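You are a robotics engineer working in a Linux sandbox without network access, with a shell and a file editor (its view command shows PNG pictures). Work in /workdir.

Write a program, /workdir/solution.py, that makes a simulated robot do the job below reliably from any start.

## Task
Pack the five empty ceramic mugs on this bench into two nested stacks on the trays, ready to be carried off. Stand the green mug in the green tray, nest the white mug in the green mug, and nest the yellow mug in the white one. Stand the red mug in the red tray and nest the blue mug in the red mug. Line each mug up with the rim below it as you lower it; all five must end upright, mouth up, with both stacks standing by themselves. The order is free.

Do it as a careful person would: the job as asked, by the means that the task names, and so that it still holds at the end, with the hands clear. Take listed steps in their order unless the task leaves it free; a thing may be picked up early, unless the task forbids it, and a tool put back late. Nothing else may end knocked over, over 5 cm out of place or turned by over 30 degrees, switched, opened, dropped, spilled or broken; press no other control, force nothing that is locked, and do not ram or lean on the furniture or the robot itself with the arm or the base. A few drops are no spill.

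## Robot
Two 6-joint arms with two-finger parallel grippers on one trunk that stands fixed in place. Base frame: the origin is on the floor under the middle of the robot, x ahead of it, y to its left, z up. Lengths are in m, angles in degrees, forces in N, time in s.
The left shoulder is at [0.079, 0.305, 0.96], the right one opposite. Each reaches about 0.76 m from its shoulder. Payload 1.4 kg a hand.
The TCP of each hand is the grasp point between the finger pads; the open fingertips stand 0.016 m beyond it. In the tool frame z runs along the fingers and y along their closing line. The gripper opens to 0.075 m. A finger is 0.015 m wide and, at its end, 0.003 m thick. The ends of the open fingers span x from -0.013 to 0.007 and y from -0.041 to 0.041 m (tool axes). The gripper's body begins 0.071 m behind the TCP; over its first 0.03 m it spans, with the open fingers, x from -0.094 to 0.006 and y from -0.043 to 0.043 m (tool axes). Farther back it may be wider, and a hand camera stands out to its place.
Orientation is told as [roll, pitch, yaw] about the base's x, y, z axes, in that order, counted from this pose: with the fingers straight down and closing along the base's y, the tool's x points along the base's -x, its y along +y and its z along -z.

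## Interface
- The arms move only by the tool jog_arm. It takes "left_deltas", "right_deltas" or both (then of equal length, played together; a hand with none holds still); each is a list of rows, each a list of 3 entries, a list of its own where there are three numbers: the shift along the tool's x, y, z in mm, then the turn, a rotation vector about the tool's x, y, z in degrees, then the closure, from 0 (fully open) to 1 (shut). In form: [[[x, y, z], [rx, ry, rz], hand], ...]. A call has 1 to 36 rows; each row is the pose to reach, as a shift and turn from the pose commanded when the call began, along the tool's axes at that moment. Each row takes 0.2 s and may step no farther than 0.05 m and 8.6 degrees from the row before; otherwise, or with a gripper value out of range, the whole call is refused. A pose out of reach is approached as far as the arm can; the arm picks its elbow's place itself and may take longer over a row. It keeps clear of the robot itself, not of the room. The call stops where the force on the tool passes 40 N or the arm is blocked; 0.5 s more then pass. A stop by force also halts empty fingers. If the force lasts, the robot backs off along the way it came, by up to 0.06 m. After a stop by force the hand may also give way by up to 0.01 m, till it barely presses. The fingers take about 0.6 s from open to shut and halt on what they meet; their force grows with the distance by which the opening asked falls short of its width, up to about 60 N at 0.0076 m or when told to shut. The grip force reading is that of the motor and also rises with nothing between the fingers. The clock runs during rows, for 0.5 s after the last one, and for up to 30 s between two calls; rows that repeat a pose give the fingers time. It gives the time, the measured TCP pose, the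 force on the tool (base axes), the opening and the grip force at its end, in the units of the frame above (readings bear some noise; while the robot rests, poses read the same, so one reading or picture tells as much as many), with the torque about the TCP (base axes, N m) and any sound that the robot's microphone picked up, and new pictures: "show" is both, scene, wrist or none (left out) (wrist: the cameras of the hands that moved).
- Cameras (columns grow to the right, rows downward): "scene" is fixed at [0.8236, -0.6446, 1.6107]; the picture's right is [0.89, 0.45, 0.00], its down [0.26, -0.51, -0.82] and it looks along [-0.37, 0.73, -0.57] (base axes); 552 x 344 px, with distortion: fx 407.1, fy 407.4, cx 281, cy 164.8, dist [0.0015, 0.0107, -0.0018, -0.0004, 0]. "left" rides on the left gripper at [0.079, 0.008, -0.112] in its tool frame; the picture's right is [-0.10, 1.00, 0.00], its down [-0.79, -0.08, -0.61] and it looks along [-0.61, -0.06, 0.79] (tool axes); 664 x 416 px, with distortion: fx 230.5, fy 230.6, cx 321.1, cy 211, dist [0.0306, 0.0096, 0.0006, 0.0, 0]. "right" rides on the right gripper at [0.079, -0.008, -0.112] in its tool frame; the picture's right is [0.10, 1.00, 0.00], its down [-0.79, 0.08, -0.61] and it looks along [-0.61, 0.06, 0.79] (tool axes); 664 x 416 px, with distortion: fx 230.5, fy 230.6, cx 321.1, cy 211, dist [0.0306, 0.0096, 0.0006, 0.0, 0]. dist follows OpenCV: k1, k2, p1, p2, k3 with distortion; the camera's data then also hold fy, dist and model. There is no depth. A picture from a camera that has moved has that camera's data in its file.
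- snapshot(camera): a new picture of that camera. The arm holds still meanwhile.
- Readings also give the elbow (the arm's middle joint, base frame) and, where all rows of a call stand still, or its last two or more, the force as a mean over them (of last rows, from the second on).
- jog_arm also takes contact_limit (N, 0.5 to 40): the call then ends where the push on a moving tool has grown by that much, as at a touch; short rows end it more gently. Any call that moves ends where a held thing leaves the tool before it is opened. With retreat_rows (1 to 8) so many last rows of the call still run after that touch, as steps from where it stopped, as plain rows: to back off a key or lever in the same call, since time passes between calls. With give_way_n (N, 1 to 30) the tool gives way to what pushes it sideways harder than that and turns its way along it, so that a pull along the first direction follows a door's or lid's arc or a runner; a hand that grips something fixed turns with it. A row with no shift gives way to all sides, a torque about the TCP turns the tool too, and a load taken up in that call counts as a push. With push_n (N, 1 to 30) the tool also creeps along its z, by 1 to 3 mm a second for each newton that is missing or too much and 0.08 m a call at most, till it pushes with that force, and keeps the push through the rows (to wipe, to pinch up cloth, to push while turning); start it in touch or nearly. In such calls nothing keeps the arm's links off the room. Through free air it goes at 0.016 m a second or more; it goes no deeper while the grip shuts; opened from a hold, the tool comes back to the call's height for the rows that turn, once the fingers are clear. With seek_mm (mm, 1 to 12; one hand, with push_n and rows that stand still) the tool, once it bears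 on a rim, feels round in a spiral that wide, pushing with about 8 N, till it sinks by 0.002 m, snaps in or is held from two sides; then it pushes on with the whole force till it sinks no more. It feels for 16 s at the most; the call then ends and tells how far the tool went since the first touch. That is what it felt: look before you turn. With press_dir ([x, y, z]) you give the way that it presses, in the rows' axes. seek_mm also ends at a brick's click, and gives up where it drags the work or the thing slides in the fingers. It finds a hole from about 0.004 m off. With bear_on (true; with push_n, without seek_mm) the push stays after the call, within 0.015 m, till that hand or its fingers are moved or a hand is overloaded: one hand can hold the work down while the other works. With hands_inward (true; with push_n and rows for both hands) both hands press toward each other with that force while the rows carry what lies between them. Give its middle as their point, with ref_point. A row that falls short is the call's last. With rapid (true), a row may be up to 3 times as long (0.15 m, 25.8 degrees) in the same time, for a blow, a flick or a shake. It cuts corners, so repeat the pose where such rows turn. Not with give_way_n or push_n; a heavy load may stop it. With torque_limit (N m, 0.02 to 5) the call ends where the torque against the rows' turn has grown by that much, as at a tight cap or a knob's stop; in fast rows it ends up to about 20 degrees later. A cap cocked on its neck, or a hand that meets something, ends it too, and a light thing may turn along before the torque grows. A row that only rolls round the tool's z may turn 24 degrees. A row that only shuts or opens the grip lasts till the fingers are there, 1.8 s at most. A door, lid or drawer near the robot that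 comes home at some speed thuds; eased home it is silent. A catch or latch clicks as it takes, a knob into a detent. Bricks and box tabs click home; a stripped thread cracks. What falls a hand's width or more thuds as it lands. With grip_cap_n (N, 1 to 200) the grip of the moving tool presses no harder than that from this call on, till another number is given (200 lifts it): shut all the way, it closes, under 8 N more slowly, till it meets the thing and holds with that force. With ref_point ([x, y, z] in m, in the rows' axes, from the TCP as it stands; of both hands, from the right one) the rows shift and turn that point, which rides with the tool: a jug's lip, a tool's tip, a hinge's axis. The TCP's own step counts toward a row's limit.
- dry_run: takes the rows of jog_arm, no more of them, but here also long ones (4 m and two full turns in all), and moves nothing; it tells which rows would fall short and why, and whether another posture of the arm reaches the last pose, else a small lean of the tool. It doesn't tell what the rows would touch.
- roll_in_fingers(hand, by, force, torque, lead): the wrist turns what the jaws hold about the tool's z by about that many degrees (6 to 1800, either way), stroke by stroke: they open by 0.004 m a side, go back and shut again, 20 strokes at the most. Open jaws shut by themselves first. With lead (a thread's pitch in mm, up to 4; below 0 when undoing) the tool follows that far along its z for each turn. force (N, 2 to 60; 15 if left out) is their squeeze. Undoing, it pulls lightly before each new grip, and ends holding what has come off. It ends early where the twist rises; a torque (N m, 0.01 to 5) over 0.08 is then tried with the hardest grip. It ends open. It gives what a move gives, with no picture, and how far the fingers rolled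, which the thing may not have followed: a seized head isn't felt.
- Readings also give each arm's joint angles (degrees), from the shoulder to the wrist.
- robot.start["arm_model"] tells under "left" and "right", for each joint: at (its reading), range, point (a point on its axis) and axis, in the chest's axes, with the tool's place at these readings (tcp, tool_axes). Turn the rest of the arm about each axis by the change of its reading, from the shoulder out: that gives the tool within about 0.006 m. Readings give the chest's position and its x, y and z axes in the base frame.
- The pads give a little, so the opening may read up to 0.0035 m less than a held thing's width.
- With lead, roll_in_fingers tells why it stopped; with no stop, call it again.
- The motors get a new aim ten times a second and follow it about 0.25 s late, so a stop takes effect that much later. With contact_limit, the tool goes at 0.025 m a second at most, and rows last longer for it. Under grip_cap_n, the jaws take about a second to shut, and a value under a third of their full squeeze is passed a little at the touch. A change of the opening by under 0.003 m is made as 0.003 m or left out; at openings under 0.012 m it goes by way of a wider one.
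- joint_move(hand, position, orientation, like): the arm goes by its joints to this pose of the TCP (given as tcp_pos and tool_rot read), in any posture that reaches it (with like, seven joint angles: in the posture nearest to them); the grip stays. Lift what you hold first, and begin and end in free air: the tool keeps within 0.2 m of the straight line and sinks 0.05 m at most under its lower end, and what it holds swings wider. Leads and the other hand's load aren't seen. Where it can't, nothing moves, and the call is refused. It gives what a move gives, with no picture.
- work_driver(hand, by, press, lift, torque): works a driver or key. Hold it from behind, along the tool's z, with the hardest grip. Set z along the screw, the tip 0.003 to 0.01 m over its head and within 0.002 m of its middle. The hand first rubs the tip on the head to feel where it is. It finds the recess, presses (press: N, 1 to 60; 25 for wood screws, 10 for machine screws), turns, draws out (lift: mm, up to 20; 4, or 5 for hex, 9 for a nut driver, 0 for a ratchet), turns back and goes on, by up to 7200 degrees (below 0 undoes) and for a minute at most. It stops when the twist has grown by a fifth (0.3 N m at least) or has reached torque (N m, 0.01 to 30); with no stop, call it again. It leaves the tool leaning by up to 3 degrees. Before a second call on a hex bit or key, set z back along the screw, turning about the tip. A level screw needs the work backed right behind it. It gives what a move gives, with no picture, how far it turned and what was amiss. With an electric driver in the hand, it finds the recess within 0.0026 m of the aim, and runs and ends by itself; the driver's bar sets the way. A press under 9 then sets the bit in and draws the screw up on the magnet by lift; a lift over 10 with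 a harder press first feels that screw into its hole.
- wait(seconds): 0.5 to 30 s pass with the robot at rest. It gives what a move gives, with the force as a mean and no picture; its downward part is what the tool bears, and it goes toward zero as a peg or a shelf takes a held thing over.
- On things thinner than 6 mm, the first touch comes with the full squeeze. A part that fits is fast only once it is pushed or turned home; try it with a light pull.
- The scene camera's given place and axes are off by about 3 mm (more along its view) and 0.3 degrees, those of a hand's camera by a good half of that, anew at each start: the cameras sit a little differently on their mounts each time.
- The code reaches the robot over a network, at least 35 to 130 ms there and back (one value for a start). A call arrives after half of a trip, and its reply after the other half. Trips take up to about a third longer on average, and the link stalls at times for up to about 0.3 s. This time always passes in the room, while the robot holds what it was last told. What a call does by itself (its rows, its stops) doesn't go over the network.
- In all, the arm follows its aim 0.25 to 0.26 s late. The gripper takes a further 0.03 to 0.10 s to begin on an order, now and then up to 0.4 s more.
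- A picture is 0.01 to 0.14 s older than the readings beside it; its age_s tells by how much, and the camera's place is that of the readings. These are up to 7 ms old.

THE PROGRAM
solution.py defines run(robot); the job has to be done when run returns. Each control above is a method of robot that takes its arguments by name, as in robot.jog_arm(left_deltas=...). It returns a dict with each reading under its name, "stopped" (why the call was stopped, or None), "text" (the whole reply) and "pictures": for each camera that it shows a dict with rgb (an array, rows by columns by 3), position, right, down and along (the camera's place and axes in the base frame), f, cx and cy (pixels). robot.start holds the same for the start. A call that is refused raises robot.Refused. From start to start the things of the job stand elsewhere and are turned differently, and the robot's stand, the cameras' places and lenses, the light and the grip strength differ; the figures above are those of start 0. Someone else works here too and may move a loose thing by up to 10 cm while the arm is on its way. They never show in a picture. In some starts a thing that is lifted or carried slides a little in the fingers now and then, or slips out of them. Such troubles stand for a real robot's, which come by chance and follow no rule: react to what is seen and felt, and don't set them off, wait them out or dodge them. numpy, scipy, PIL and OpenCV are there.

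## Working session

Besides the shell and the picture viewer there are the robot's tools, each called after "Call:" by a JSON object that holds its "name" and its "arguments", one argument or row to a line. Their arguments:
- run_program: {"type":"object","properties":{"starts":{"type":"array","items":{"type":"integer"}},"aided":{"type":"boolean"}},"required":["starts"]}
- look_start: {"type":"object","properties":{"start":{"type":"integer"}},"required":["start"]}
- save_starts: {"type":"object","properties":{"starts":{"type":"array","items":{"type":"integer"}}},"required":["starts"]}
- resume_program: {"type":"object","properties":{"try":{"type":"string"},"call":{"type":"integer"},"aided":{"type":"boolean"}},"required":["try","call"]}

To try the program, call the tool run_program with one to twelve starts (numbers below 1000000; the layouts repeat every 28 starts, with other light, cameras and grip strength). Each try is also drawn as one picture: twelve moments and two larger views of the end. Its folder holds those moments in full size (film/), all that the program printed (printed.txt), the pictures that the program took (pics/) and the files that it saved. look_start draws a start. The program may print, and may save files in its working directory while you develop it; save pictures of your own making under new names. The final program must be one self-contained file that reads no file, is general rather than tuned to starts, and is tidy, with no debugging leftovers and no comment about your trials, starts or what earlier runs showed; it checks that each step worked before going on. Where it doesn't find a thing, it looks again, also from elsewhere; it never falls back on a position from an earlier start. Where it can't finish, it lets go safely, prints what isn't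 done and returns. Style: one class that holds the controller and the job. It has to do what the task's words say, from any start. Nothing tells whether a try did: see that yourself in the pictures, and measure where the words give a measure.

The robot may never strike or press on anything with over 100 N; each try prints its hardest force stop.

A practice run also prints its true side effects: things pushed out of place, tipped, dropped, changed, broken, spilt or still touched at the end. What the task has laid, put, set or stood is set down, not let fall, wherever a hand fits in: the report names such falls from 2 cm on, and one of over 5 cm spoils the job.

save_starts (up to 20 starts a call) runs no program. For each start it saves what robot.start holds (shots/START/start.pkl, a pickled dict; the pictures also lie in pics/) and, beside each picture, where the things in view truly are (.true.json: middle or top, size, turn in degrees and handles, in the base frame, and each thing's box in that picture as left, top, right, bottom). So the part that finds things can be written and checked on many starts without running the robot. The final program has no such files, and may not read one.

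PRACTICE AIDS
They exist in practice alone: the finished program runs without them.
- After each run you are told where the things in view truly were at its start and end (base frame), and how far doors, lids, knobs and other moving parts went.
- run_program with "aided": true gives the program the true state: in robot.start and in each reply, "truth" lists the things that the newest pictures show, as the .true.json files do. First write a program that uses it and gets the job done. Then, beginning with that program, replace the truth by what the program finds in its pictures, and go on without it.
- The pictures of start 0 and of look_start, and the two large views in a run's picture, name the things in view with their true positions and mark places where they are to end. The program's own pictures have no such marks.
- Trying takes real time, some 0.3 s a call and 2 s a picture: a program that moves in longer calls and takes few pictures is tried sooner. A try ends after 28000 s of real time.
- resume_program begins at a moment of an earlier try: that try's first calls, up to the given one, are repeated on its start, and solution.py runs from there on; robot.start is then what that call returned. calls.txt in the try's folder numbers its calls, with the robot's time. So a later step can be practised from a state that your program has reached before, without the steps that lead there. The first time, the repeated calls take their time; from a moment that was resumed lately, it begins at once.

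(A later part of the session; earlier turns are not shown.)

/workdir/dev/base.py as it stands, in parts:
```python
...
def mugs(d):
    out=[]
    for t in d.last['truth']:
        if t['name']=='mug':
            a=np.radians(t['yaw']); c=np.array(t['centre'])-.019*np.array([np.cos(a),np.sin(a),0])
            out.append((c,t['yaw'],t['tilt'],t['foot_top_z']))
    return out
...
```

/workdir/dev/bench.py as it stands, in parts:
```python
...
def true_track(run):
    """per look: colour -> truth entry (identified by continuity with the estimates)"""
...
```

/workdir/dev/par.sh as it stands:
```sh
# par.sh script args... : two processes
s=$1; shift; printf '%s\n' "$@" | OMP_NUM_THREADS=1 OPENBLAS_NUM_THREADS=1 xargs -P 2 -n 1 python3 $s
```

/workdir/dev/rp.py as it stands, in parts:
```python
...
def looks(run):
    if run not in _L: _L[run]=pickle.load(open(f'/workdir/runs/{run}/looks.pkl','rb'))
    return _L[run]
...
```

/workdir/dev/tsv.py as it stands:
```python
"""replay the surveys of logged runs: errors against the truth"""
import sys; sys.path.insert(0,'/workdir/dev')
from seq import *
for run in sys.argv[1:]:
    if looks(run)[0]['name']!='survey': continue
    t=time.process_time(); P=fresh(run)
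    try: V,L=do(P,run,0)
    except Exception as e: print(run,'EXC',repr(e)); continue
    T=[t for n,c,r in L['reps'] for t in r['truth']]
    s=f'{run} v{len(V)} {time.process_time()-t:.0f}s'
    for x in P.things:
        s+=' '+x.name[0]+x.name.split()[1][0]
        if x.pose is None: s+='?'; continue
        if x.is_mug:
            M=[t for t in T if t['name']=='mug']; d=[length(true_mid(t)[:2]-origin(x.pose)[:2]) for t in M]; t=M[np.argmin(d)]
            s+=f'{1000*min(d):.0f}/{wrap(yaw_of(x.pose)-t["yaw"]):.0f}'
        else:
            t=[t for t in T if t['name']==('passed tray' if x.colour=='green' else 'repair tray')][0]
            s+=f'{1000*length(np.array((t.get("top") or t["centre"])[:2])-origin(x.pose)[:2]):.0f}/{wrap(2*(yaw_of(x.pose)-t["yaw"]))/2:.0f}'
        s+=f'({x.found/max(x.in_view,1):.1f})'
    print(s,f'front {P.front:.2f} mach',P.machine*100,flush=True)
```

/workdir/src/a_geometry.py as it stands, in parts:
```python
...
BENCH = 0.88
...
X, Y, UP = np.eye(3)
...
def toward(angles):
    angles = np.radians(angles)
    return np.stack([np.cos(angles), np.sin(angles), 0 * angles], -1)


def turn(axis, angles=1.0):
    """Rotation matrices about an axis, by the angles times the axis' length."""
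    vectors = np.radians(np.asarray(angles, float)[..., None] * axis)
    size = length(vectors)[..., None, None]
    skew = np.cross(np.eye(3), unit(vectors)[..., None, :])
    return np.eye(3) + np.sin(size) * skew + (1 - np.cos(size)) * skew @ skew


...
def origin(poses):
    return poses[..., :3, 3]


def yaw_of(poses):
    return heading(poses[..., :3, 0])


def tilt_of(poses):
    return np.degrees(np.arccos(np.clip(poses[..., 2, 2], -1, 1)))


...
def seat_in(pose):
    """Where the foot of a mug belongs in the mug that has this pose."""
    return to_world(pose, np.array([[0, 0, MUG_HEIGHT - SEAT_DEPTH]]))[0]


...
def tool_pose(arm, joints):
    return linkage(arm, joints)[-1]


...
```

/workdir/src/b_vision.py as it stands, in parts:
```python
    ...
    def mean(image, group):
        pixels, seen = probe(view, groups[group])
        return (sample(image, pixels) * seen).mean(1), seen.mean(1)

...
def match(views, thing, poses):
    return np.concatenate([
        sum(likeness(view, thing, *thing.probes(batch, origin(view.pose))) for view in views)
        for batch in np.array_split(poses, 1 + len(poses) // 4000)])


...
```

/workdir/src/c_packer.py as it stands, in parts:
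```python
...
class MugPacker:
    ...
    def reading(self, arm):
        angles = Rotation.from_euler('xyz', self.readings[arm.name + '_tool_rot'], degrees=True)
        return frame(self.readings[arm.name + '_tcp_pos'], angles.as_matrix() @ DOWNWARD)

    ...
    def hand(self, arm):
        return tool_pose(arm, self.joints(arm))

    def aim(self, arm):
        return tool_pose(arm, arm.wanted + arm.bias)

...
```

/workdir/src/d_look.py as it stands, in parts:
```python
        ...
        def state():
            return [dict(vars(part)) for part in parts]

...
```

```bash
cd /workdir && (bash dev/par.sh dev/tsv.py $(ls runs | grep -E "^0(2[3-9]|30)_start" | while read r; do [ -f runs/$r/looks.pkl ] && echo $r; done) > /tmp/tsv.txt 2>&1 &) ; sed -n '/look#55/,$p' runs/030_start115/log.txt | cut -c1-190 | grep -v -E "lower|empty_hand"; echo =====; sed -n '/look#27/,/look#66/p' runs/030_start121/log.txt | cut -c1-190 | grep -v -E "lower|empty_hand"
```

```text
271   look#55 5s white~15mm/2° held w13.8 tilt2.4 z14 e74/131 pitch55
271  nest 
274   look#56 4s white~321mm/22° held w13.8 tilt0.4 z119 e81/132 pitch56 white-seat [-1.3 12.1 24.2] t0.4
274   watch 
278   look#57 8s held w13.8 tilt0.4 z119 e115/188 pitch56 white-seat [-1.6 11.8 23.4] t0.4
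284   look#58 5s white~19mm/2° held w13.8 tilt2.1 z103 e126/194 pitch57 white-seat [-1.8  0.7  8.1] t2.1
289   look#59 5s held w13.8 tilt0.7 z104 e122/193 pitch58 white-seat [-0.2 -1.3  9.1] t0.7
293   look#60 5s held w13.8 tilt0.5 z103 e125/194 pitch59 white-seat [ 0.2 -0.8  7.9] t0.5
298   look#61 6s white~6mm/1° held w13.8 tilt0.8 z97 e116/184 pitch59 white-seat [ 2.2 -1.5  2. ] t0.8
298   let_go 
303   look#62 4s white~5mm/15° white-seat [ 5.8 -3.5 -0.1] t14.3
     ! advance it has not stayed in its place
308 review#63 6s g71/164P w145/184 y137/200 r98/195P b171/201P white-seat [ 6.2 -3.1  0.1] t14.2
308 advance white
311  look#64 2s white~1mm/6° white-seat [ 5.8 -3.6  0. ] t14.6
315  look#65 1s white-seat [ 6.  -2.8  0.5] t13.0
318  pick left handle pitch 55 at [71.1 21.3] yaw 174 to [70.6 21.6] yaw 173
322   look#66 4s white~15mm/2° held w13.8 tilt11.0 z110 e83/132 pitch55 white-seat [ 3.6 -2.6 15.4] t11.0
322  nest 
325   look#67 3s white~17mm/13° held w13.8 tilt2.0 z121 e83/130 pitch57 white-seat [-8.4  3.1 26. ] t2.0
325   watch 
329   look#68 6s held w13.8 tilt2.6 z121 e109/192 pitch58 white-seat [-9.3  3.1 25.7] t2.6
336   look#69 6s white~16mm/2° held w13.8 tilt0.6 z108 e109/187 pitch58 white-seat [ 0.2 -0.2 13.1] t0.6
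343   look#70 7s white~4mm/1° held w13.8 tilt1.4 z104 e124/189 pitch60 white-seat [-0.1  0.2  9.2] t1.4
348   look#71 6s white~10mm/0° held w13.8 tilt1.3 z94 e88/145 pitch60 white-seat [-0.4  0.  -0.9] t1.3
348   let_go 
353   look#72 7s white~2mm/11° white-seat [ 1.9 -0.3 -1. ] t5.3
353 advance yellow
357  look#73 1s
361  look#74 1s
361  pick left rim pitch 25 at [42.1  8.8] yaw 18 to [39.4 15.8] yaw 142
365   look#75 1s yellow~22mm/1° held w6.0 tilt1.1 z22 e104/130 pitch26
369  look#76 1s yellow~77mm/124° held w5.8 tilt2.3 z19 e84/117 pitch27
369  set_down 
374   let_go 
378   look#77 3s yellow~2mm/6°
378 advance yellow
381  look#78 1s
385  look#79 3s
385  pick left handle pitch 65 at [39.6 15.8] yaw 148 to [70.1 21.5] yaw 172
389   look#80 2s yellow~16mm/3° held w13.8 tilt2.8 z15 e103/132 pitch66
389  nest 
392   look#81 3s yellow~364mm/24° held w13.8 tilt1.8 z206 e91/136 pitch67 yellow-seat [-5.7  9.6 18.9] t1.8
392   watch 
396   look#82 8s held w13.8 tilt3.0 z203 e146/198 pitch68 yellow-seat [-5.9 10.9 16.8] t3.0
402   look#83 7s yellow~11mm/2° held w13.8 tilt0.9 z198 e132/198 pitch69 yellow-seat [ 1.2  4.  11.5] t0.9
406   look#84 5s yellow~5mm/1° held w13.8 tilt0.2 z195 e134/198 pitch69 yellow-seat [-0.   0.4  8. ] t0.2
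410   look#85 3s yellow~37mm/2° held w13.8 tilt1.3 z231 e147/201 pitch69 yellow-seat [-3.9 -1.8 44.6] t1.3
      ! nest the mug below has left its place
     ! advance the mug below has left its place
413  look#86 1s yellow~20mm/1° held w13.8 tilt0.5 z252 e94/138 pitch69
413  put_aside 
414   set_down 
418    let_go 
422    look#87 2s yellow~6mm/3°
427 review#88 4s g82/172P w137/178 y137/203 r82/176P b170/200P white-seat [ 2.8 -0.5  0.7] t6.1
427 advance white
430  look#89 5s white-seat [ 2.6 -0.1  0.2] t6.1
434  look#90 1s white-seat [2.  0.7 0.3] t5.2
434  pick left handle pitch 55 at [70.9 21.6] yaw 169 to [70.7 21.5] yaw 173
438   look#91 2s white~7mm/2° held w13.6 tilt2.8 z101 e86/129 pitch57 white-seat [-3.3 -0.1  5.5] t2.8
438  nest 
441   look#92 2s white~26mm/4° held w13.6 tilt0.9 z126 e82/129 pitch57 white-seat [-3.1  2.5 30.9] t0.9
441   watch 
445   look#93 8s held w13.6 tilt1.2 z126 e110/187 pitch56 white-seat [-2.   1.8 30.7] t1.2
452   look#94 8s white~18mm/1° held w13.6 tilt0.3 z108 e115/193 pitch56 white-seat [-0.   1.5 12.8] t0.3
456   look#95 7s white~6mm/1° held w13.6 tilt1.0 z102 e118/190 pitch56 white-seat [-0.2 -1.   6.8] t1.0
461   look#96 8s white~6mm/1° held w13.6 tilt1.3 z97 e107/171 pitch56 white-seat [ 2.  -2.   1.6] t1.3
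461   let_go 
466   look#97 10s white~3mm/11° white-seat [ 4.6 -3.4  0. ] t11.3
     ! advance it has not stayed in its place
471 review#98 1s g83/168P w149/188 y128/201 r97/193P b171/201P white-seat [ 4.9 -3.7  0.2] t11.8
471 advance white
474  look#99 4s white-seat [ 5.  -4.4 -0.4] t12.9
478  look#100 4s white-seat [ 4.5 -3.8 -0.1] t11.3
481  pick left handle pitch 55 at [71.1 21.2] yaw 170 to [70.7 21.6] yaw 173
485   look#101 1s white~13mm/2° held w13.8 tilt9.3 z107 e86/133 pitch55 white-seat [ 0.1 -1.9 12.3] t9.3
485  nest 
488   look#102 1s white~21mm/10° held w13.8 tilt0.3 z127 e79/127 pitch55 white-seat [-5.5  1.5 32.1] t0.3
488   watch 
492   look#103 5s held w13.8 tilt1.0 z127 e108/193 pitch54 white-seat [-4.4  1.3 31.7] t1.0
499   look#104 6s white~20mm/1° held w13.8 tilt0.3 z107 e106/186 pitch54 white-seat [-0.5 -0.4 11.8] t0.3
506   look#105 4s white~7mm/3° held w13.8 tilt2.6 z100 e125/187 pitch57 white-seat [-2.9  0.2  4.8] t2.6
511   look#106 6s held w13.8 tilt3.2 z98 e121/189 pitch60 white-seat [-3.2  0.5  3.3] t3.2
517   look#107 7s white~4mm/2° held w13.8 tilt1.6 z102 e120/189 pitch62 white-seat [-0.9 -0.   7. ] t1.6
522   look#108 10s white~8mm/1° held w13.8 tilt2.1 z95 e87/147 pitch62 white-seat [-1.   0.5 -0.5] t2.1
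522   let_go 
527   look#109 5s white~1mm/9° white-seat [-1.1  0.2 -1.1] t1.7
527 advance yellow
531  look#110 2s
535  look#111 7s
535  pick left handle pitch 70 at [46.4 15.3] yaw 157 to [70.8 21.6] yaw 173
539   look#112 3s yellow~13mm/3° held w13.9 tilt3.0 z13 e91/132 pitch72
539  nest 
542   look#113 3s yellow~323mm/16° held w13.9 tilt1.1 z214 e91/135 pitch71 yellow-seat [-3.9  5.  27.1] t1.1
542   watch 
546   look#114 5s held w13.9 tilt1.6 z214 e155/197 pitch70 yellow-seat [-2.8  5.3 26.6] t1.6
553   look#115 6s yellow~21mm/4° held w13.8 tilt2.0 z194 e135/199 pitch71 yellow-seat [-1.4 -0.8  7.3] t2.0
557   look#116 8s held w13.8 tilt0.9 z194 e137/200 pitch72 yellow-seat [-0.6  0.2  6.8] t0.9
562   look#117 6s yellow~6mm/1° held w13.8 tilt1.3 z188 e117/169 pitch72 yellow-seat [ 2.  -0.4  0.9] t1.3
562   let_go 
567   look#118 8s yellow-seat [ 2.  -0.4  0.9] t0.3
572 review#119 5s g64/150P w77/129P y108/155P r79/177P b173/202P
end 572 None 3495s cpu 735s
=====
136   look#27 4s white~8mm/2° held w13.8 tilt2.2 z7 e81/116 pitch56
136  nest 
140   look#28 7s white~340mm/21° held w13.8 tilt1.1 z126 e72/121 pitch56 white-seat [-4.4 -3.3 31.3] t1.1
140   watch 
144   look#29 9s held w13.8 tilt1.4 z126 e111/182 pitch56 white-seat [-3.1 -3.6 31. ] t1.4
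150   look#30 5s white~18mm/1° held w13.8 tilt0.2 z109 e123/191 pitch56 white-seat [-0.1  0.7 13.5] t0.2
156   look#31 12s white~13mm/3° held w13.8 tilt3.3 z96 e117/183 pitch60 white-seat [-3.8  1.   0.8] t3.3
163   look#32 7s white~5mm/2° held w13.8 tilt1.8 z100 e124/191 pitch62 white-seat [-2.2 -0.4  5.2] t1.8
170   look#33 8s white~4mm/1° held w13.8 tilt1.2 z104 e120/188 pitch63 white-seat [-0.9 -2.2  8.8] t1.2
176   look#34 10s white~8mm/3° held w13.8 tilt4.4 z97 e125/188 pitch67 white-seat [-5.2  0.1  2.2] t4.4
183   look#35 8s white~9mm/4° held w13.8 tilt0.2 z103 e121/190 pitch67 white-seat [1.3 0.2 7.6] t0.2
188   look#36 8s white~8mm/0° held w13.8 tilt0.3 z95 e94/148 pitch67 white-seat [ 1.3  0.  -0.4] t0.3
188   let_go 
193   look#37 6s white~2mm/8° white-seat [ 3.1 -0.  -1.1] t5.5
193 advance yellow
197  look#38 4s
200  look#39 6s
200  pick left rim pitch 25 at [40.1  9.8] yaw -99 to [44.   9.9] yaw 167
204   look#40 7s yellow~23mm/2° held w5.1 tilt1.8 z23 e79/122 pitch26
208  look#41 10s yellow~37mm/93° held w4.9 tilt0.8 z17 e81/120 pitch24
208  set_down 
212   let_go 
216   look#42 6s yellow~4mm/0°
216 advance yellow
219  look#43 7s
223  look#44 8s
223  pick left handle pitch 65 at [44.5 10. ] yaw 167 to [69.6 27. ] yaw 177
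227   look#45 6s yellow~13mm/1° held w13.8 tilt1.2 z12 e83/122 pitch64
227  nest 
230   look#46 6s yellow~367mm/11° held w13.8 tilt0.6 z216 e102/125 pitch65 yellow-seat [-2.2  2.6 29.2] t0.6
230   watch 
234   look#47 6s held w13.8 tilt0.9 z215 e142/186 pitch65 yellow-seat [-2.5  3.  27.9] t0.9
241   look#48 5s yellow~16mm/2° held w13.8 tilt0.5 z199 e139/189 pitch64 yellow-seat [ 0.4  0.8 12.3] t0.5
248   look#49 8s yellow~10mm/3° held w13.8 tilt2.4 z190 e140/186 pitch67 yellow-seat [-3.2  1.4  3. ] t2.4
252   look#50 8s yellow~37mm/0° held w13.8 tilt2.2 z226 e149/188 pitch68 yellow-seat [-7.2  0.2 39.4] t2.2
      ! nest the mug below has left its place
     ! advance the mug below has left its place
255  look#51 5s yellow~20mm/1° held w13.8 tilt3.0 z246 e84/128 pitch69
255  put_aside 
256   set_down 
260    let_go 
264    look#52 2s
269 review#53 6s g80/183P w157/208 y107/150 r58/166P b109/156P white-seat [ 4.2 -0.6  0.7] t6.4
269 advance white
272  look#54 6s white~0mm/6° white-seat [ 4.1 -0.4  0.5] t6.5
276  look#55 7s white-seat [4.4 0.8 1.2] t6.0
279  pick left handle pitch 55 at [70.5 27.1] yaw 176 to [70.1 27.1] yaw 177
283   look#56 6s white~18mm/1° held w13.5 tilt5.4 z114 e66/114 pitch55 white-seat [-0.3  2.  18.9] t5.4
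283  nest 
286   look#57 5s white~9mm/6° held w13.5 tilt0.5 z121 e67/115 pitch55 white-seat [-6.   4.3 26.1] t0.5
286   watch 
290   look#58 5s held w13.5 tilt1.1 z122 e96/182 pitch55 white-seat [-6.2  3.8 27.1] t1.1
296   look#59 5s white~16mm/1° held w13.5 tilt0.2 z108 e111/175 pitch55 white-seat [ 0.6  0.6 12.8] t0.2
302   look#60 4s white~4mm/0° held w13.5 tilt0.5 z104 e111/175 pitch55 white-seat [0.4 0.  8.8] t0.5
307   look#61 9s white~9mm/0° held w13.5 tilt0.5 z95 e80/130 pitch55 white-seat [ 0.4 -0.1 -0.4] t0.5
307   let_go 
312   look#62 3s white~1mm/6° white-seat [-0.3 -0.2 -0.8] t0.2
312 advance yellow
316  look#63 4s
320  look#64 6s
323  pick left handle pitch 65 at [47.6 29.8] yaw -180 to [70.1 27. ] yaw 177
327   look#65 6s yellow~23mm/2° held w13.5 tilt1.8 z23 e98/121 pitch65
327  nest 
330   look#66 5s yellow~296mm/3° held w13.5 tilt0.6 z211 e102/127 pitch65 yellow-seat [ 0.7  3.7 24.1] t0.6
```

```bash
cd /workdir && cat > /tmp/u.py <<'E'
import sys,re; sys.path.insert(0,'/workdir/dev')
from bench import *
for run in sorted(os.listdir('runs')):
    if not re.match(r'0(2[3-9]|3)',run) or not os.path.exists(f'runs/{run}/looks.pkl'): continue
    Ls=looks(run); TT=true_track(run)
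    for k in range(2,len(Ls)):
        A,_=state(run,k-1,'after'); B,_=state(run,k,'after'); Z,_=state(run,k-2,'after')
        for n,a in A.arms.items():
            m=a.held
            if m and m.level and not B.arms[n].held and m.pose is not None and origin(m.pose)[2]>BENCH+.07 and Ls[k]['name']=='look':
                t0,t1=TT[k-1].get(m.colour),TT[k].get(m.colour)
                if not t0 or not t1: continue
                hz=lambda t:1000*(t['handles'][0][2]-t['centre'][2])
                za=Z.arms[n]
                print(run[:3],run[9:],k,m.colour[0],'pitch %.0f'%(180-tilt_of(np.linalg.inv(a.grip))),'true tilt',t0.get('tilt'),t1.get('tilt'),'est %.1f %.1f'%(tilt_of(m.pose),tilt_of(B.mugs[m.colour].pose)),
                  'hz %.0f %.0f'%(hz(t0),hz(t1)),'aim-hand',1000*(origin(A.aim(a))-origin(A.hand(a))),'cmd-read z %.1f'%(1000*(origin(tool_pose(a,a.command))-origin(A.reading(a)))[2]),'F',np.array(A.readings[n+'_force']),'grip',1000*origin(np.linalg.inv(a.grip)))
E
python3 /tmp/u.py 2>&1 | cut -c1-200
```

```text
023 10 18 b pitch 54 true tilt 0 0 est 0.6 1.0 hz 8 8 aim-hand [ 1.6 -0.6  0.9] cmd-read z 0.9 F [-0.5 -0.3 -0.1] grip [71.8 -1.3 66.1]
023 10 37 w pitch 56 true tilt 0 0 est 0.1 0.6 hz 8 8 aim-hand [ 0.1 -1.1  1.9] cmd-read z 1.8 F [-6.6  3.1 -3.8] grip [67.9 -1.9 63.7]
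023 10 45 y pitch 64 true tilt 1 0 est 0.6 1.7 hz 9 8 aim-hand [-0.  -0.1 -0.5] cmd-read z -0.5 F [ 1.2 -0.1  0.3] grip [65.5 -0.8 63.9]
023 16 13 b pitch 59 true tilt 2 5 est 1.4 5.4 hz 10 3 aim-hand [-0.   0.4  0.5] cmd-read z 0.5 F [-0.9 -0.3  0.1] grip [69.7 -1.1 64.8]
023 16 38 w pitch 60 true tilt 2 2 est 0.7 1.3 hz 10 10 aim-hand [ 0.8 -0.2  0.8] cmd-read z 0.8 F [-8.2  2.2 -5.1] grip [67.9 -0.1 62.9]
023 16 51 y pitch 70 true tilt 1 1 est 0.2 0.3 hz 9 9 aim-hand [-0.   1.   0.5] cmd-read z 0.5 F [-4.7  2.  -2.7] grip [67.9 -0.3 60.5]
023 18 25 w pitch 60 true tilt 1 1 est 0.2 0.8 hz 8 7 aim-hand [ 1.2 -1.6  2.1] cmd-read z 2.1 F [-3.8  0.1 -1.4] grip [69.   0.2 64.6]
023 18 33 y pitch 55 true tilt 1 2 est 1.2 2.1 hz 7 6 aim-hand [-0.1 -2.2  0.7] cmd-read z 0.7 F [-3.7  0.5 -2.1] grip [69.3  0.6 64.1]
023 18 57 b pitch 57 true tilt 0 0 est 0.4 2.1 hz 8 8 aim-hand [ 1.  -1.4  1.8] cmd-read z 1.8 F [-4.1 -1.1 -4. ] grip [70.5 -2.7 61.7]
023 19 19 b pitch 55 true tilt 0 0 est 0.1 1.0 hz 8 8 aim-hand [ 1.  -0.1  1.9] cmd-read z 1.9 F [ 2.6 -0.4  2.4] grip [70.8 -2.9 67. ]
023 19 37 w pitch 56 true tilt 0 1 est 0.6 1.1 hz 8 7 aim-hand [ 0.6 -0.9  1.9] cmd-read z 1.8 F [5.8 0.1 2.4] grip [71.1  0.2 63. ]
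023 19 50 y pitch 61 true tilt 1 1 est 0.8 0.7 hz 8 7 aim-hand [ 0.6 -0.9  0.7] cmd-read z 0.7 F [ 2.9 -0.8  2.4] grip [70.7 -0.  62.8]
023 20 25 b pitch 62 true tilt 0 1 est 0.1 0.1 hz 9 9 aim-hand [ 1.4 -1.1  1.7] cmd-read z 1.8 F [-6.4 -0.2 -2.7] grip [67.5 -0.2 63.8]
023 20 40 w pitch 57 true tilt 1 1 est 0.4 0.5 hz 7 7 aim-hand [0.6 0.3 2.7] cmd-read z 2.8 F [ 2.  -1.5  0.8] grip [71.8  0.7 62.9]
023 20 56 y pitch 65 true tilt 3 0 est 2.8 0.0 hz 11 8 aim-hand [ -4.6   1.7 -20.4] cmd-read z 15.6 F [ -8.9   3.9 -10.2] grip [66.3  2.3 65.9]
023 20 65 y pitch 63 true tilt 7 0 est 5.0 0.0 hz 15 8 aim-hand [ -4.3   2.4 -19.6] cmd-read z 13.5 F [-5.4  2.1 -8. ] grip [64.6  3.2 68.1]
023 20 75 y pitch 64 true tilt 2 0 est 3.3 0.0 hz 6 8 aim-hand [  1.1   1.3 -18.8] cmd-read z 18.3 F [-6.2  2.6 -8.7] grip [66.4  1.8 66.2]
023 20 85 y pitch 64 true tilt 1 0 est 2.8 0.0 hz 7 8 aim-hand [  5.4  -1.5 -12.2] cmd-read z 18.3 F [ -7.2   4.  -11.6] grip [67.3  1.  66.7]
023 22 23 b pitch 57 true tilt 1 1 est 0.3 0.3 hz 9 9 aim-hand [2.5 1.  0.9] cmd-read z 0.8 F [-1.3 -0.7  0.4] grip [66.6  0.  63.6]
023 22 36 w pitch 55 true tilt 2 2 est 0.4 0.7 hz 10 10 aim-hand [1.2 0.1 1.8] cmd-read z 1.9 F [-7.8  1.9 -5.1] grip [66.5  0.3 65.3]
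023 22 47 y pitch 64 true tilt 4 0 est 2.8 0.0 hz 11 8 aim-hand [ 1.1 -1.2  0.5] cmd-read z 34.3 F [-1.8  0.8 -3.3] grip [67.1  0.8 69.1]
023 22 57 y pitch 75 true tilt 3 3 est 2.5 2.7 hz 11 11 aim-hand [-0.2 -0.4  0.5] cmd-read z 0.5 F [-2.8  0.9 -1.5] grip [67.2  0.1 64.7]
023 24 24 b pitch 56 true tilt 1 0 est 0.4 0.6 hz 8 8 aim-hand [ 1.  -1.4  2. ] cmd-read z 2.0 F [-7.5 -1.9 -3.9] grip [69.2  0.  64.2]
023 24 41 w pitch 57 true tilt 0 0 est 0.8 1.5 hz 8 8 aim-hand [ 1.1 -0.3  1.7] cmd-read z 1.6 F [-8.5  2.1 -5.3] grip [72.4  1.  62.3]
023 24 49 y pitch 60 true tilt 1 1 est 0.7 0.5 hz 7 7 aim-hand [ 0.6 -0.  -0.3] cmd-read z -0.3 F [-3.1  0.9 -2.6] grip [68.1  0.3 61.1]
023 26 24 b pitch 61 true tilt 1 1 est 0.2 0.4 hz 9 8 aim-hand [ 1.3 -0.6  1.9] cmd-read z 1.9 F [2.6 0.9 0.8] grip [69.1  0.9 66.5]
023 26 44 w pitch 57 true tilt 2 2 est 1.8 2.0 hz 10 10 aim-hand [ 0.4 -0.9  2.4] cmd-read z 2.4 F [-5.4  2.1 -4.6] grip [68.5  0.1 65.7]
023 26 52 y pitch 65 true tilt 0 0 est 0.7 1.0 hz 9 8 aim-hand [-0.2  0.1  0.5] cmd-read z 0.4 F [ 1.2 -0.7  1.8] grip [70.7 -1.2 61.8]
023 45 17 b pitch 81 true tilt 2 1 est 0.9 0.6 hz 9 10 aim-hand [ 2.  -2.1  1.5] cmd-read z 1.5 F [5.5 2.1 0.4] grip [70.3  1.5 65.5]
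023 45 35 w pitch 56 true tilt 0 0 est 0.7 0.8 hz 8 8 aim-hand [ 1.6 -0.4  0.9] cmd-read z 0.9 F [-6.7 -0.1 -4.2] grip [69.6 -0.6 63.6]
023 45 48 y pitch 70 true tilt 2 2 est 1.2 0.9 hz 10 10 aim-hand [ 0.4 -1.4  0.2] cmd-read z 0.2 F [ 2.3 -0.4  0.8] grip [69.  -2.1 65.3]
029 113 25 b pitch 55 true tilt 1 1 est 0.5 0.8 hz 8 9 aim-hand [ 1.2 -1.5  1.9] cmd-read z 1.9 F [-9.1 -4.2 -5.2] grip [70.4 -2.3 63.9]
029 113 49 w pitch 56 true tilt 1 6 est 0.3 7.9 hz 8 2 aim-hand [ 0.3 -0.3  0.8] cmd-read z 0.8 F [ 1.1 -0.5  0. ] grip [71.1 -0.4 62.1]
029 113 59 w pitch 56 true tilt 1 1 est 0.4 1.1 hz 9 8 aim-hand [0.8 0.  1.3] cmd-read z 1.4 F [ 3.1 -0.3  1.9] grip [66.7  1.  62.5]
029 113 73 y pitch 60 true tilt 1 1 est 1.7 2.7 hz 7 7 aim-hand [-0.6 -0.   0.6] cmd-read z 0.6 F [ 3.6 -0.6  2.5] grip [68.8 -1.  62. ]
029 114 20 b pitch 64 true tilt 1 1 est 0.5 0.6 hz 9 9 aim-hand [0.7 0.3 1.8] cmd-read z 1.8 F [-6.7 -0.6 -3. ] grip [68.6  0.5 64.9]
029 117 20 b pitch 65 true tilt 0 2 est 0.3 1.0 hz 8 7 aim-hand [ 0.1 -1.9  0.3] cmd-read z 0.3 F [0.2 0.1 0.4] grip [64.2 -3.7 63.8]
029 117 44 w pitch 56 true tilt 0 1 est 0.7 0.9 hz 8 7 aim-hand [ 0.3 -1.1  1.5] cmd-read z 1.4 F [-3.1  1.1 -1.9] grip [71.9  0.3 61.3]
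029 117 59 y pitch 69 true tilt 0 0 est 0.5 1.1 hz 9 8 aim-hand [-0.8  0.2 -0.4] cmd-read z -0.4 F [-0.7 -0.3 -0.5] grip [68.8  0.3 65.6]
029 119 22 b pitch 69 true tilt 1 0 est 0.3 0.8 hz 9 8 aim-hand [ 1.3 -0.8  0.9] cmd-read z 0.9 F [3.2 1.7 2.4] grip [65.7 -3.5 81. ]
029 121 14 b pitch 71 true tilt 1 1 est 0.3 0.3 hz 9 8 aim-hand [0.4 0.8 0.7] cmd-read z 0.7 F [-4.3 -1.4 -1.7] grip [67.4 -1.6 63. ]
029 20 24 b pitch 56 true tilt 0 0 est 0.6 0.3 hz 8 8 aim-hand [ 1.3 -1.8  1.9] cmd-read z 1.9 F [-4.9 -0.4 -2.8] grip [70.7 -1.7 64.2]
029 20 39 w pitch 57 true tilt 1 2 est 0.7 2.3 hz 7 7 aim-hand [0.7 0.1 3. ] cmd-read z 3.0 F [-1.8  1.5 -2.1] grip [72.1  1.2 61.2]
029 20 53 y pitch 66 true tilt 0 0 est 0.6 0.4 hz 8 8 aim-hand [0.9 0.1 0.1] cmd-read z 0.1 F [-2.3  1.  -0.8] grip [67.4  2.2 65. ]
030 112 25 b pitch 70 true tilt 0 1 est 0.3 0.3 hz 9 9 aim-hand [ 2.  -0.7  1.3] cmd-read z 1.4 F [ 0.6  0.6 -0.2] grip [70.9 -0.2 64. ]
030 112 55 w pitch 57 true tilt 0 1 est 0.4 0.6 hz 8 7 aim-hand [ 2.  -0.7  1.4] cmd-read z 1.3 F [ 0.3 -0.6 -1. ] grip [69.4  1.7 63.7]
030 112 64 y pitch 65 true tilt 1 1 est 0.6 1.0 hz 8 9 aim-hand [ 0.1 -0.3  0.5] cmd-read z 0.5 F [-2.3  1.2 -2.7] grip [68.3  0.4 63.4]
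030 114 20 b pitch 66 true tilt 1 1 est 0.4 0.6 hz 10 10 aim-hand [ 0.6 -0.4  1.2] cmd-read z 1.2 F [3.1 1.1 2. ] grip [68.4 -0.2 66.2]
030 115 52 b pitch 64 true tilt 0 1 est 0.7 1.3 hz 8 7 aim-hand [ 0.4 -0.3  0.4] cmd-read z 0.4 F [0.  0.5 1. ] grip [67.  -1.3 65.3]
030 115 62 w pitch 59 true tilt 1 14 est 0.8 14.3 hz 8 -4 aim-hand [-0.9 -0.4 -1.1] cmd-read z -1.1 F [-2.  -0.5 -1.5] grip [68.9  2.2 61.5]
030 115 72 w pitch 60 true tilt 2 5 est 1.3 5.3 hz 10 3 aim-hand [ 0.2 -0.5  0.7] cmd-read z 0.6 F [ 1.7 -0.5  1.3] grip [68.3 -1.8 64. ]
030 115 87 y pitch 69 true tilt 1 0 est 0.5 0.0 hz 7 8 aim-hand [  4.2   1.3 -10. ] cmd-read z 30.2 F [-1.   0.7 -1.7] grip [69.6 -1.  63.1]
030 115 97 w pitch 56 true tilt 2 13 est 1.3 11.3 hz 8 -1 aim-hand [-1.  -0.7 -0.8] cmd-read z -0.8 F [-3.6  1.  -1.6] grip [65.8 -1.1 63.6]
030 115 109 w pitch 62 true tilt 2 2 est 2.1 1.7 hz 10 10 aim-hand [ 1.4 -0.8  1.2] cmd-read z 1.2 F [-2.2  0.5 -1. ] grip [67.8 -1.6 63.2]
030 115 118 y pitch 72 true tilt 2 2 est 1.3 0.3 hz 9 9 aim-hand [-1.1  0.7 -0.2] cmd-read z -0.2 F [1.5 0.1 0.3] grip [71.6 -0.2 64.1]
030 116 21 b pitch 76 true tilt 2 2 est 0.4 1.1 hz 9 10 aim-hand [-0.5 -0.4  1.2] cmd-read z 1.2 F [ 1.2 -0.3  1.2] grip [70.1  0.3 67.5]
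030 116 46 w pitch 60 true tilt 0 0 est 0.5 0.8 hz 8 8 aim-hand [0.4 0.1 2.1] cmd-read z 2.2 F [ 2.3 -0.9 -0.6] grip [65.5 -0.2 66.5]
030 116 60 y pitch 66 true tilt 1 1 est 1.2 1.4 hz 9 8 aim-hand [-0.5  0.  -0. ] cmd-read z -0.1 F [0.7 0.3 0.5] grip [69.5 -2.1 59.6]
030 118 32 w pitch 68 true tilt 2 1 est 0.1 1.1 hz 9 8 aim-hand [0.5 0.9 1. ] cmd-read z 1.0 F [ 1.   1.3 -1.6] grip [66.2  1.1 65.8]
030 118 41 y pitch 64 true tilt 1 1 est 1.5 0.1 hz 9 8 aim-hand [ 0.3  1.4 -0. ] cmd-read z -0.0 F [ 4.8 -1.9  4.1] grip [69.5  1.3 60.2]
030 118 69 b pitch 57 true tilt 2 2 est 0.7 0.1 hz 10 10 aim-hand [1.1 0.4 0.6] cmd-read z 0.5 F [-2.7  0.8  0.1] grip [70.7 -1.5 65.8]
030 119 40 w pitch 62 true tilt 2 1 est 1.4 0.7 hz 9 9 aim-hand [ 0.4 -1.5  2. ] cmd-read z 1.9 F [-0.4 -0.1  1.8] grip [67.  -2.8 64.8]
030 119 68 b pitch 62 true tilt 1 1 est 0.7 0.6 hz 10 9 aim-hand [ 1.6 -1.7  0.6] cmd-read z 0.6 F [-2.  -1.9  0.2] grip [68.4 -0.5 63. ]
030 119 79 y pitch 65 true tilt 2 2 est 0.5 0.3 hz 9 9 aim-hand [ 2.   0.1 -0.7] cmd-read z -0.7 F [-5.1  2.5 -4.1] grip [68.3 -9.5 69.1]
030 120 27 b pitch 58 true tilt 1 1 est 0.2 0.8 hz 9 9 aim-hand [ 1.1 -0.2  1.7] cmd-read z 1.7 F [ 0.2 -0.1  1. ] grip [68.5  0.1 65.6]
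030 120 54 w pitch 55 true tilt 1 1 est 0.6 1.2 hz 9 9 aim-hand [1.7 0.8 0.6] cmd-read z 0.5 F [-3.4  0.6 -2.1] grip [68.1  2.  64.4]
030 120 64 y pitch 61 true tilt 1 1 est 0.6 0.3 hz 8 8 aim-hand [-0.4  0.1  0. ] cmd-read z 0.0 F [ 3.3 -0.2  1.9] grip [65.3 -0.6 64.4]
030 121 19 b pitch 64 true tilt 2 2 est 0.9 1.1 hz 7 7 aim-hand [-0.   0.5  1.5] cmd-read z 1.5 F [-2.1 -0.4 -1.7] grip [68.3 -1.3 60.4]
030 121 37 w pitch 67 true tilt 1 5 est 0.3 5.5 hz 9 3 aim-hand [0.3 0.3 0.6] cmd-read z 0.6 F [-3.2  1.4 -1.5] grip [70.8  4.6 62. ]
030 121 52 y pitch 69 true tilt 3 0 est 3.0 0.0 hz 11 8 aim-hand [ 3.8  0.6 -9.9] cmd-read z 27.8 F [-4.7  0.4 -4.8] grip [68.6  0.6 63.6]
030 121 62 w pitch 55 true tilt 0 0 est 0.5 0.2 hz 8 8 aim-hand [ 1.7 -0.5  0.9] cmd-read z 0.9 F [ 2.4 -0.5  1.2] grip [66.   2.9 64.8]
030 121 73 y pitch 71 true tilt 1 0 est 0.6 0.2 hz 9 9 aim-hand [-1.3 -0.5  0.3] cmd-read z 0.3 F [ 6.1 -0.1  3.3] grip [67.6  1.1 62. ]
```

```bash
cd /workdir && cat > dev/nests.py <<'E'
"""offsets at the last hover, after lowering and after release, in the mug's axes (x to the handle)"""
import sys,re; sys.path.insert(0,'/workdir/dev')
from bench import *
rows=[]
for run in sorted(os.listdir('runs')):
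    if not re.match(sys.argv[1],run) or not os.path.exists(f'runs/{run}/looks.pkl'): continue
    Ls=looks(run); TT=true_track(run)
    for k in range(2,len(Ls)):
        A,_=state(run,k-1,'after'); B,_=state(run,k,'after'); Z,_=state(run,k-2,'after')
        for n,a in A.arms.items():
            m=a.held
            if m and m.level and not B.arms[n].held and m.pose is not None and a.load==0 and origin(m.pose)[2]>BENCH+.07 and Ls[k]['name']=='look':
                t0,t1,tb=TT[k-1].get(m.colour),TT[k].get(m.colour),TT[k-1].get(m.below.colour)
                if not t0 or not t1 or not tb: continue
                R=turn(UP,yaw_of(m.pose)); off=lambda P:1000*(origin(P.mugs[m.colour].pose)-seat_in(P.mugs[m.colour].below.pose))@R
                body=lambda t:np.array(t['centre'])-.0188*toward(t['yaw'])
                rows.append((off(A)[0],f"{run[:3]} {run[9:]:3} {k:3} {m.colour[0]} hover {off(Z)} low {off(A)} true {1000*(body(t0)-body(tb)-.0916*UP)@R} free {off(B)} tilt {t0.get('tilt')}>{t1.get('tilt')}"+' <<<'*(t1.get('tilt')>3),off(A)-off(Z),m.colour))
for r in sorted(rows,key=lambda r:r[0]): print(r[1])
for c in('blue','white','yellow'):
    D=np.array([r[2] for r in rows if r[3]==c]); print(c,len(D),D.mean(0),D.std(0))
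E
python3 dev/nests.py '0(2[3-9]|3)' | sed 's/  */ /g'; cat /tmp/tsv.txt | wc -l
```

```text
030 115 62 w hover [-0.3 0.8 7.9] low [-2.4 1.2 2. ] true [-3.2 0.6 3.4] free [-6.2 2.6 -0.1] tilt 1>14 <<<
030 115 97 w hover [0.1 1. 6.8] low [-2.3 1.7 1.6] true [-3.1 0.6 3.4] free [-5.1 2.8 0. ] tilt 2>13 <<<
023 16 51 y hover [-1. -0.3 9. ] low [-2.2 0.4 2.2] true [-1. -0.2 0.4] free [-1.7 0.6 1.9] tilt 1>1
030 115 118 y hover [ 0.6 -0.1 6.8] low [-2. 0.1 0.9] true [-2.8 -1. 0.4] free [-2. 0.2 0.9] tilt 2>2
023 26 52 y hover [ 0.3 -0.8 9.1] low [-1.9 0.8 1.2] true [-1.3 0.9 -0.6] free [-1.9 0.7 1.3] tilt 0>0
029 113 73 y hover [-0.6 -0.1 10.6] low [-1.9 1. 0.3] true [-0.2 1.3 -0.6] free [-2.1 0.8 1. ] tilt 1>1
030 121 73 y hover [0.1 0.3 3.9] low [-1.5 -0.1 0.3] true [ 0. 0.3 -0.6] free [-1. -0.1 0.6] tilt 1>0
030 120 64 y hover [0.1 0.2 4.2] low [-1.4 0.9 1.5] true [-1.2 1.5 0.4] free [-1.7 0.5 1.6] tilt 1>1
030 121 37 w hover [-1.3 -0.3 7.6] low [-1.3 -0.1 -0.4] true [-1.9 0.2 0.4] free [-3.1 -0.1 -1.1] tilt 1>5 <<<
030 116 21 b hover [ 1. -0.6 9.7] low [-1.3 -0.3 -0.8] true [-1. 0.1 1.4] free [-1.8 -0.1 -0.6] tilt 2>2
023 19 50 y hover [-0.4 -0.1 5.8] low [-1.1 0. 0.3] true [2. 0.7 0.4] free [-0.5 -0.7 0.1] tilt 1>1
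029 117 59 y hover [-0.3 -0.2 7.1] low [-1.1 -0.1 1.2] true [-0.2 1. -0.6] free [-0.9 -0.2 1.5] tilt 0>0
030 116 60 y hover [0.5 0.4 8.1] low [-1.1 1.2 2.2] true [-1.5 0.5 -0.6] free [-0.7 1.1 2.3] tilt 1>1
029 113 49 w hover [-0.7 0.2 6.5] low [-0.9 1.3 -0.9] true [-2.2 0.9 0.4] free [-4.2 0.9 -0.4] tilt 1>6 <<<
030 121 19 b hover [0.6 0.4 5.4] low [-0.9 1.2 -1.3] true [ 1. 0. -0.6] free [-1.4 1.1 -1.6] tilt 2>2
023 20 40 w hover [-0.1 0.1 4. ] low [-0.9 0.6 -1.3] true [0.4 0.1 0.4] free [-1.2 0.6 -0.1] tilt 1>1
030 116 46 w hover [-0.1 -0.2 9.1] low [-0.8 0. -1.5] true [-0.4 0.1 0.4] free [-0.8 0. -0.8] tilt 0>0
029 121 14 b hover [-0.2 -0.5 8.7] low [-0.7 0.6 -0.6] true [-0. -0.3 0.4] free [-0.6 0.4 -0.9] tilt 1>1
030 115 52 b hover [-0.4 -0.4 10.9] low [-0.6 -0. -1.2] true [-0.4 -0.6 -0.6] free [-0.1 -0.1 -1.5] tilt 0>1
023 19 37 w hover [0.1 0.2 6.7] low [-0.6 0.3 -1. ] true [0. 0. 0.4] free [-0.7 0.2 -0.8] tilt 0>1
029 117 44 w hover [-0.5 1. 6.9] low [-0.6 0.7 -1.5] true [-0.5 -0.1 -0.6] free [-0.4 0.1 -1.3] tilt 0>1
029 113 59 w hover [-1. -0.6 7.5] low [-0.5 1.1 -1.1] true [-0.2 1. -0.6] free [-0.3 0.8 -1.2] tilt 1>1
030 120 54 w hover [-0.5 -0.9 8.2] low [-0.5 1.4 -1.1] true [ 0.6 1.5 -0.6] free [ 0.1 0.5 -1.3] tilt 1>1
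030 121 62 w hover [-0.3 -0.1 8.8] low [-0.4 0. -0.4] true [-0.9 0.8 0.4] free [ 0.3 0.2 -0.8] tilt 0>0
023 22 57 y hover [ 0.3 -0.8 2.6] low [-0.4 0.7 1.4] true [-2.2 1.7 0.4] free [0.1 0.4 1.3] tilt 3>3
023 18 33 y hover [0. 0.3 8.3] low [-0.4 0.1 0.7] true [ 1.9 0.6 -0.6] free [-0.8 0.1 0.9] tilt 1>2
023 10 37 w hover [0.1 0.3 6.2] low [-0.3 0.4 -1.3] true [-0.3 0.3 0.4] free [-0.6 0.1 -1.2] tilt 0>0
029 20 39 w hover [-0.2 -0.6 8.5] low [-0.3 0.5 -1.4] true [ 0.4 -0.6 0.4] free [-1. 0.6 -1.1] tilt 1>2
029 20 24 b hover [-0.3 0.8 7. ] low [-0.3 -0.3 -1.7] true [-0.1 -0.3 0.4] free [-0.4 -0.3 -1.1] tilt 0>0
030 112 64 y hover [-0.5 -0.2 4.5] low [-0.3 0.9 0.8] true [0.1 1.3 0.4] free [-1.2 0.2 1.6] tilt 1>1
030 118 41 y hover [ 1.1 -0.4 4.2] low [-0.3 1.2 0.5] true [-0.6 2.2 0.4] free [-1.1 0.8 1. ] tilt 1>1
023 24 24 b hover [-0. 1.1 6.8] low [-0.2 -0.1 -1.3] true [-1. 0.3 0.4] free [ 0. -0.2 -1.1] tilt 1>0
030 120 27 b hover [-0.2 -0.8 8. ] low [-0.2 0.3 -1.7] true [-0.2 -0.5 0.4] free [-0.7 1. -0.7] tilt 1>1
023 19 19 b hover [-0.4 0.3 5.6] low [-0.1 0.1 -3. ] true [ 0.4 -0.4 0.4] free [-0.9 0.3 -2.8] tilt 0>0
023 10 18 b hover [-1. -0.4 7.3] low [-0.1 -0.2 -2.2] true [0. 0. 0.4] free [-0.7 0. -1.1] tilt 0>0
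023 24 41 w hover [-0.5 0.3 11.2] low [-0.1 -0.4 -1.1] true [ 0. -0.7 0.4] free [-1.3 -0.2 -0.7] tilt 0>0
029 117 20 b hover [0.5 1. 5. ] low [-0. 0.1 -1.4] true [-0.2 -0.3 -0.6] free [-0.1 0.5 -2.2] tilt 0>2
023 18 57 b hover [0.1 0.3 6.8] low [ 0.1 -0.1 -1.7] true [-0. 0.3 0.4] free [-1.7 0. -0.2] tilt 0>0
029 114 20 b hover [ 0.1 -0.5 10.6] low [ 0.2 0.2 -2.3] true [-1. -0.3 0.4] free [-0.1 0.1 -2.3] tilt 1>1
023 22 36 w hover [ 0.6 -0.8 7.5] low [ 0.2 0.3 -0.7] true [0. 0. 0.4] free [ 0.1 -0. -0.8] tilt 2>2
029 119 22 b hover [0.2 0.2 5.3] low [ 0.2 -0.1 -1.2] true [-1.3 -0.2 -0.6] free [ 0.4 -0.4 -1.2] tilt 1>0
023 20 25 b hover [-0.5 0.7 6.2] low [ 0.3 -0. -0.7] true [ 0. -0.3 -0.6] free [-0.3 -0.1 -1.1] tilt 0>1
030 119 40 w hover [-0.3 1.1 6.8] low [ 0.3 -0.1 -1.6] true [-1.2 0.7 0.4] free [ 0.3 -0.1 -1.6] tilt 2>1
023 45 48 y hover [0.8 0.3 6.8] low [ 0.3 -0. 1.3] true [-0.9 0.4 0.4] free [0.3 0.8 1.1] tilt 2>2
023 24 49 y hover [0.3 0.5 8.2] low [0.4 0.7 2.3] true [-0. 0.7 -0.6] free [0.5 0.2 2.4] tilt 1>1
023 26 24 b hover [0.1 0.4 6.6] low [ 0.4 0.4 -1.9] true [-1. -0.5 0.4] free [ 0.6 0.2 -1.5] tilt 1>1
030 115 72 w hover [ 0.1 -0.2 9.2] low [ 0.4 0. -0.9] true [-2.1 0.7 0.4] free [-2. 0.1 -1. ] tilt 2>5 <<<
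030 119 79 y hover [ 0.3 -0.8 4. ] low [0.5 0.8 1.9] true [0.6 1.8 0.4] free [-0.1 0.7 2.2] tilt 2>2
030 118 32 w hover [ 1.3 -0.3 7.1] low [ 0.5 -0.2 -1.1] true [-1.2 0.3 0.4] free [ 0.8 -0.7 -0.6] tilt 2>1
023 45 17 b hover [-0.5 0.4 9.5] low [ 0.5 0.2 -0.8] true [-1.5 0.5 0.4] free [ 0.8 0. -1. ] tilt 2>1
029 113 25 b hover [ 0.3 -0.9 3.5] low [ 0.6 0.2 -0.9] true [0. 0. 0.4] free [ 0.7 0.3 -0.3] tilt 1>1
023 18 25 w hover [ 0.1 -0.9 8.8] low [ 0.6 -0.3 -1.4] true [-0.3 0.6 0.4] free [ 0.5 -0.4 -1.3] tilt 1>1
029 20 53 y hover [ 0.9 -0.7 7.1] low [ 0.6 -0.6 0.4] true [ 3.6 -0.9 0.4] free [ 1. -0.5 0.4] tilt 0>0
023 10 45 y hover [ 0.4 -0.3 7.7] low [ 0.7 -0. 1.7] true [-1. -0.3 -0.6] free [ 0.2 -0. 2.5] tilt 1>0
023 26 44 w hover [ 1.1 -0.3 4. ] low [ 0.7 0.3 -1.3] true [0. 0. 0.4] free [ 0.1 0.2 -1.8] tilt 2>2
030 112 25 b hover [0.1 0.4 4.4] low [ 0.8 0.1 -1.2] true [0. 0. 0.4] free [ 0.1 0.1 -1.2] tilt 0>1
030 114 20 b hover [ 1. -0.1 7.5] low [ 0.9 0.4 -1.9] true [-0. -0.3 0.4] free [ 0.7 0.3 -2. ] tilt 1>1
023 45 35 w hover [ 0.4 -0.1 6. ] low [1. 0. 0.1] true [0.1 0.7 0.4] free [1.3 0.1 0.9] tilt 0>0
030 119 68 b hover [0.3 0.8 5.8] low [ 1. -0.3 -1.5] true [-0.9 -0.3 0.4] free [ 1. -0.1 -1.2] tilt 1>1
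023 16 13 b hover [ 0.7 -0.6 6. ] low [ 1. -0.1 -0.4] true [-1. 0.6 0.4] free [-1.8 -0.1 -0.4] tilt 2>5 <<<
030 118 69 b hover [-0.4 -0.6 6.6] low [ 1. 0. -1.5] true [-0.6 1.1 -0.6] free [ 0.5 -0.1 -0.9] tilt 2>2
030 115 109 w hover [0.9 0.1 7. ] low [ 1. -0.4 -0.5] true [-1.1 0.5 1.4] free [ 1.1 -0. -1.1] tilt 2>2
023 16 38 w hover [1. 0.1 7.9] low [1.2 0.3 0.1] true [-0.7 0.4 0.4] free [ 1.7 -0.1 0.2] tilt 2>2
023 22 23 b hover [-0.9 -0.3 7.2] low [ 1.2 0.1 -1. ] true [-0.3 0. 0.4] free [ 1.3 -0.1 -0.7] tilt 1>1
030 112 55 w hover [0. 0.3 6.6] low [ 1.6 0.3 -0.4] true [ 0. -0.3 0.4] free [2.4 0.1 1.2] tilt 0>1
blue 23 [ 0.2 0.1 -8.4] [0.9 0.7 2. ]
white 24 [-0.2 0.4 -8.1] [0.8 0.7 1.8]
yellow 18 [-0.9 0.6 -5.4] [0.8 0.7 2.1]
30
```

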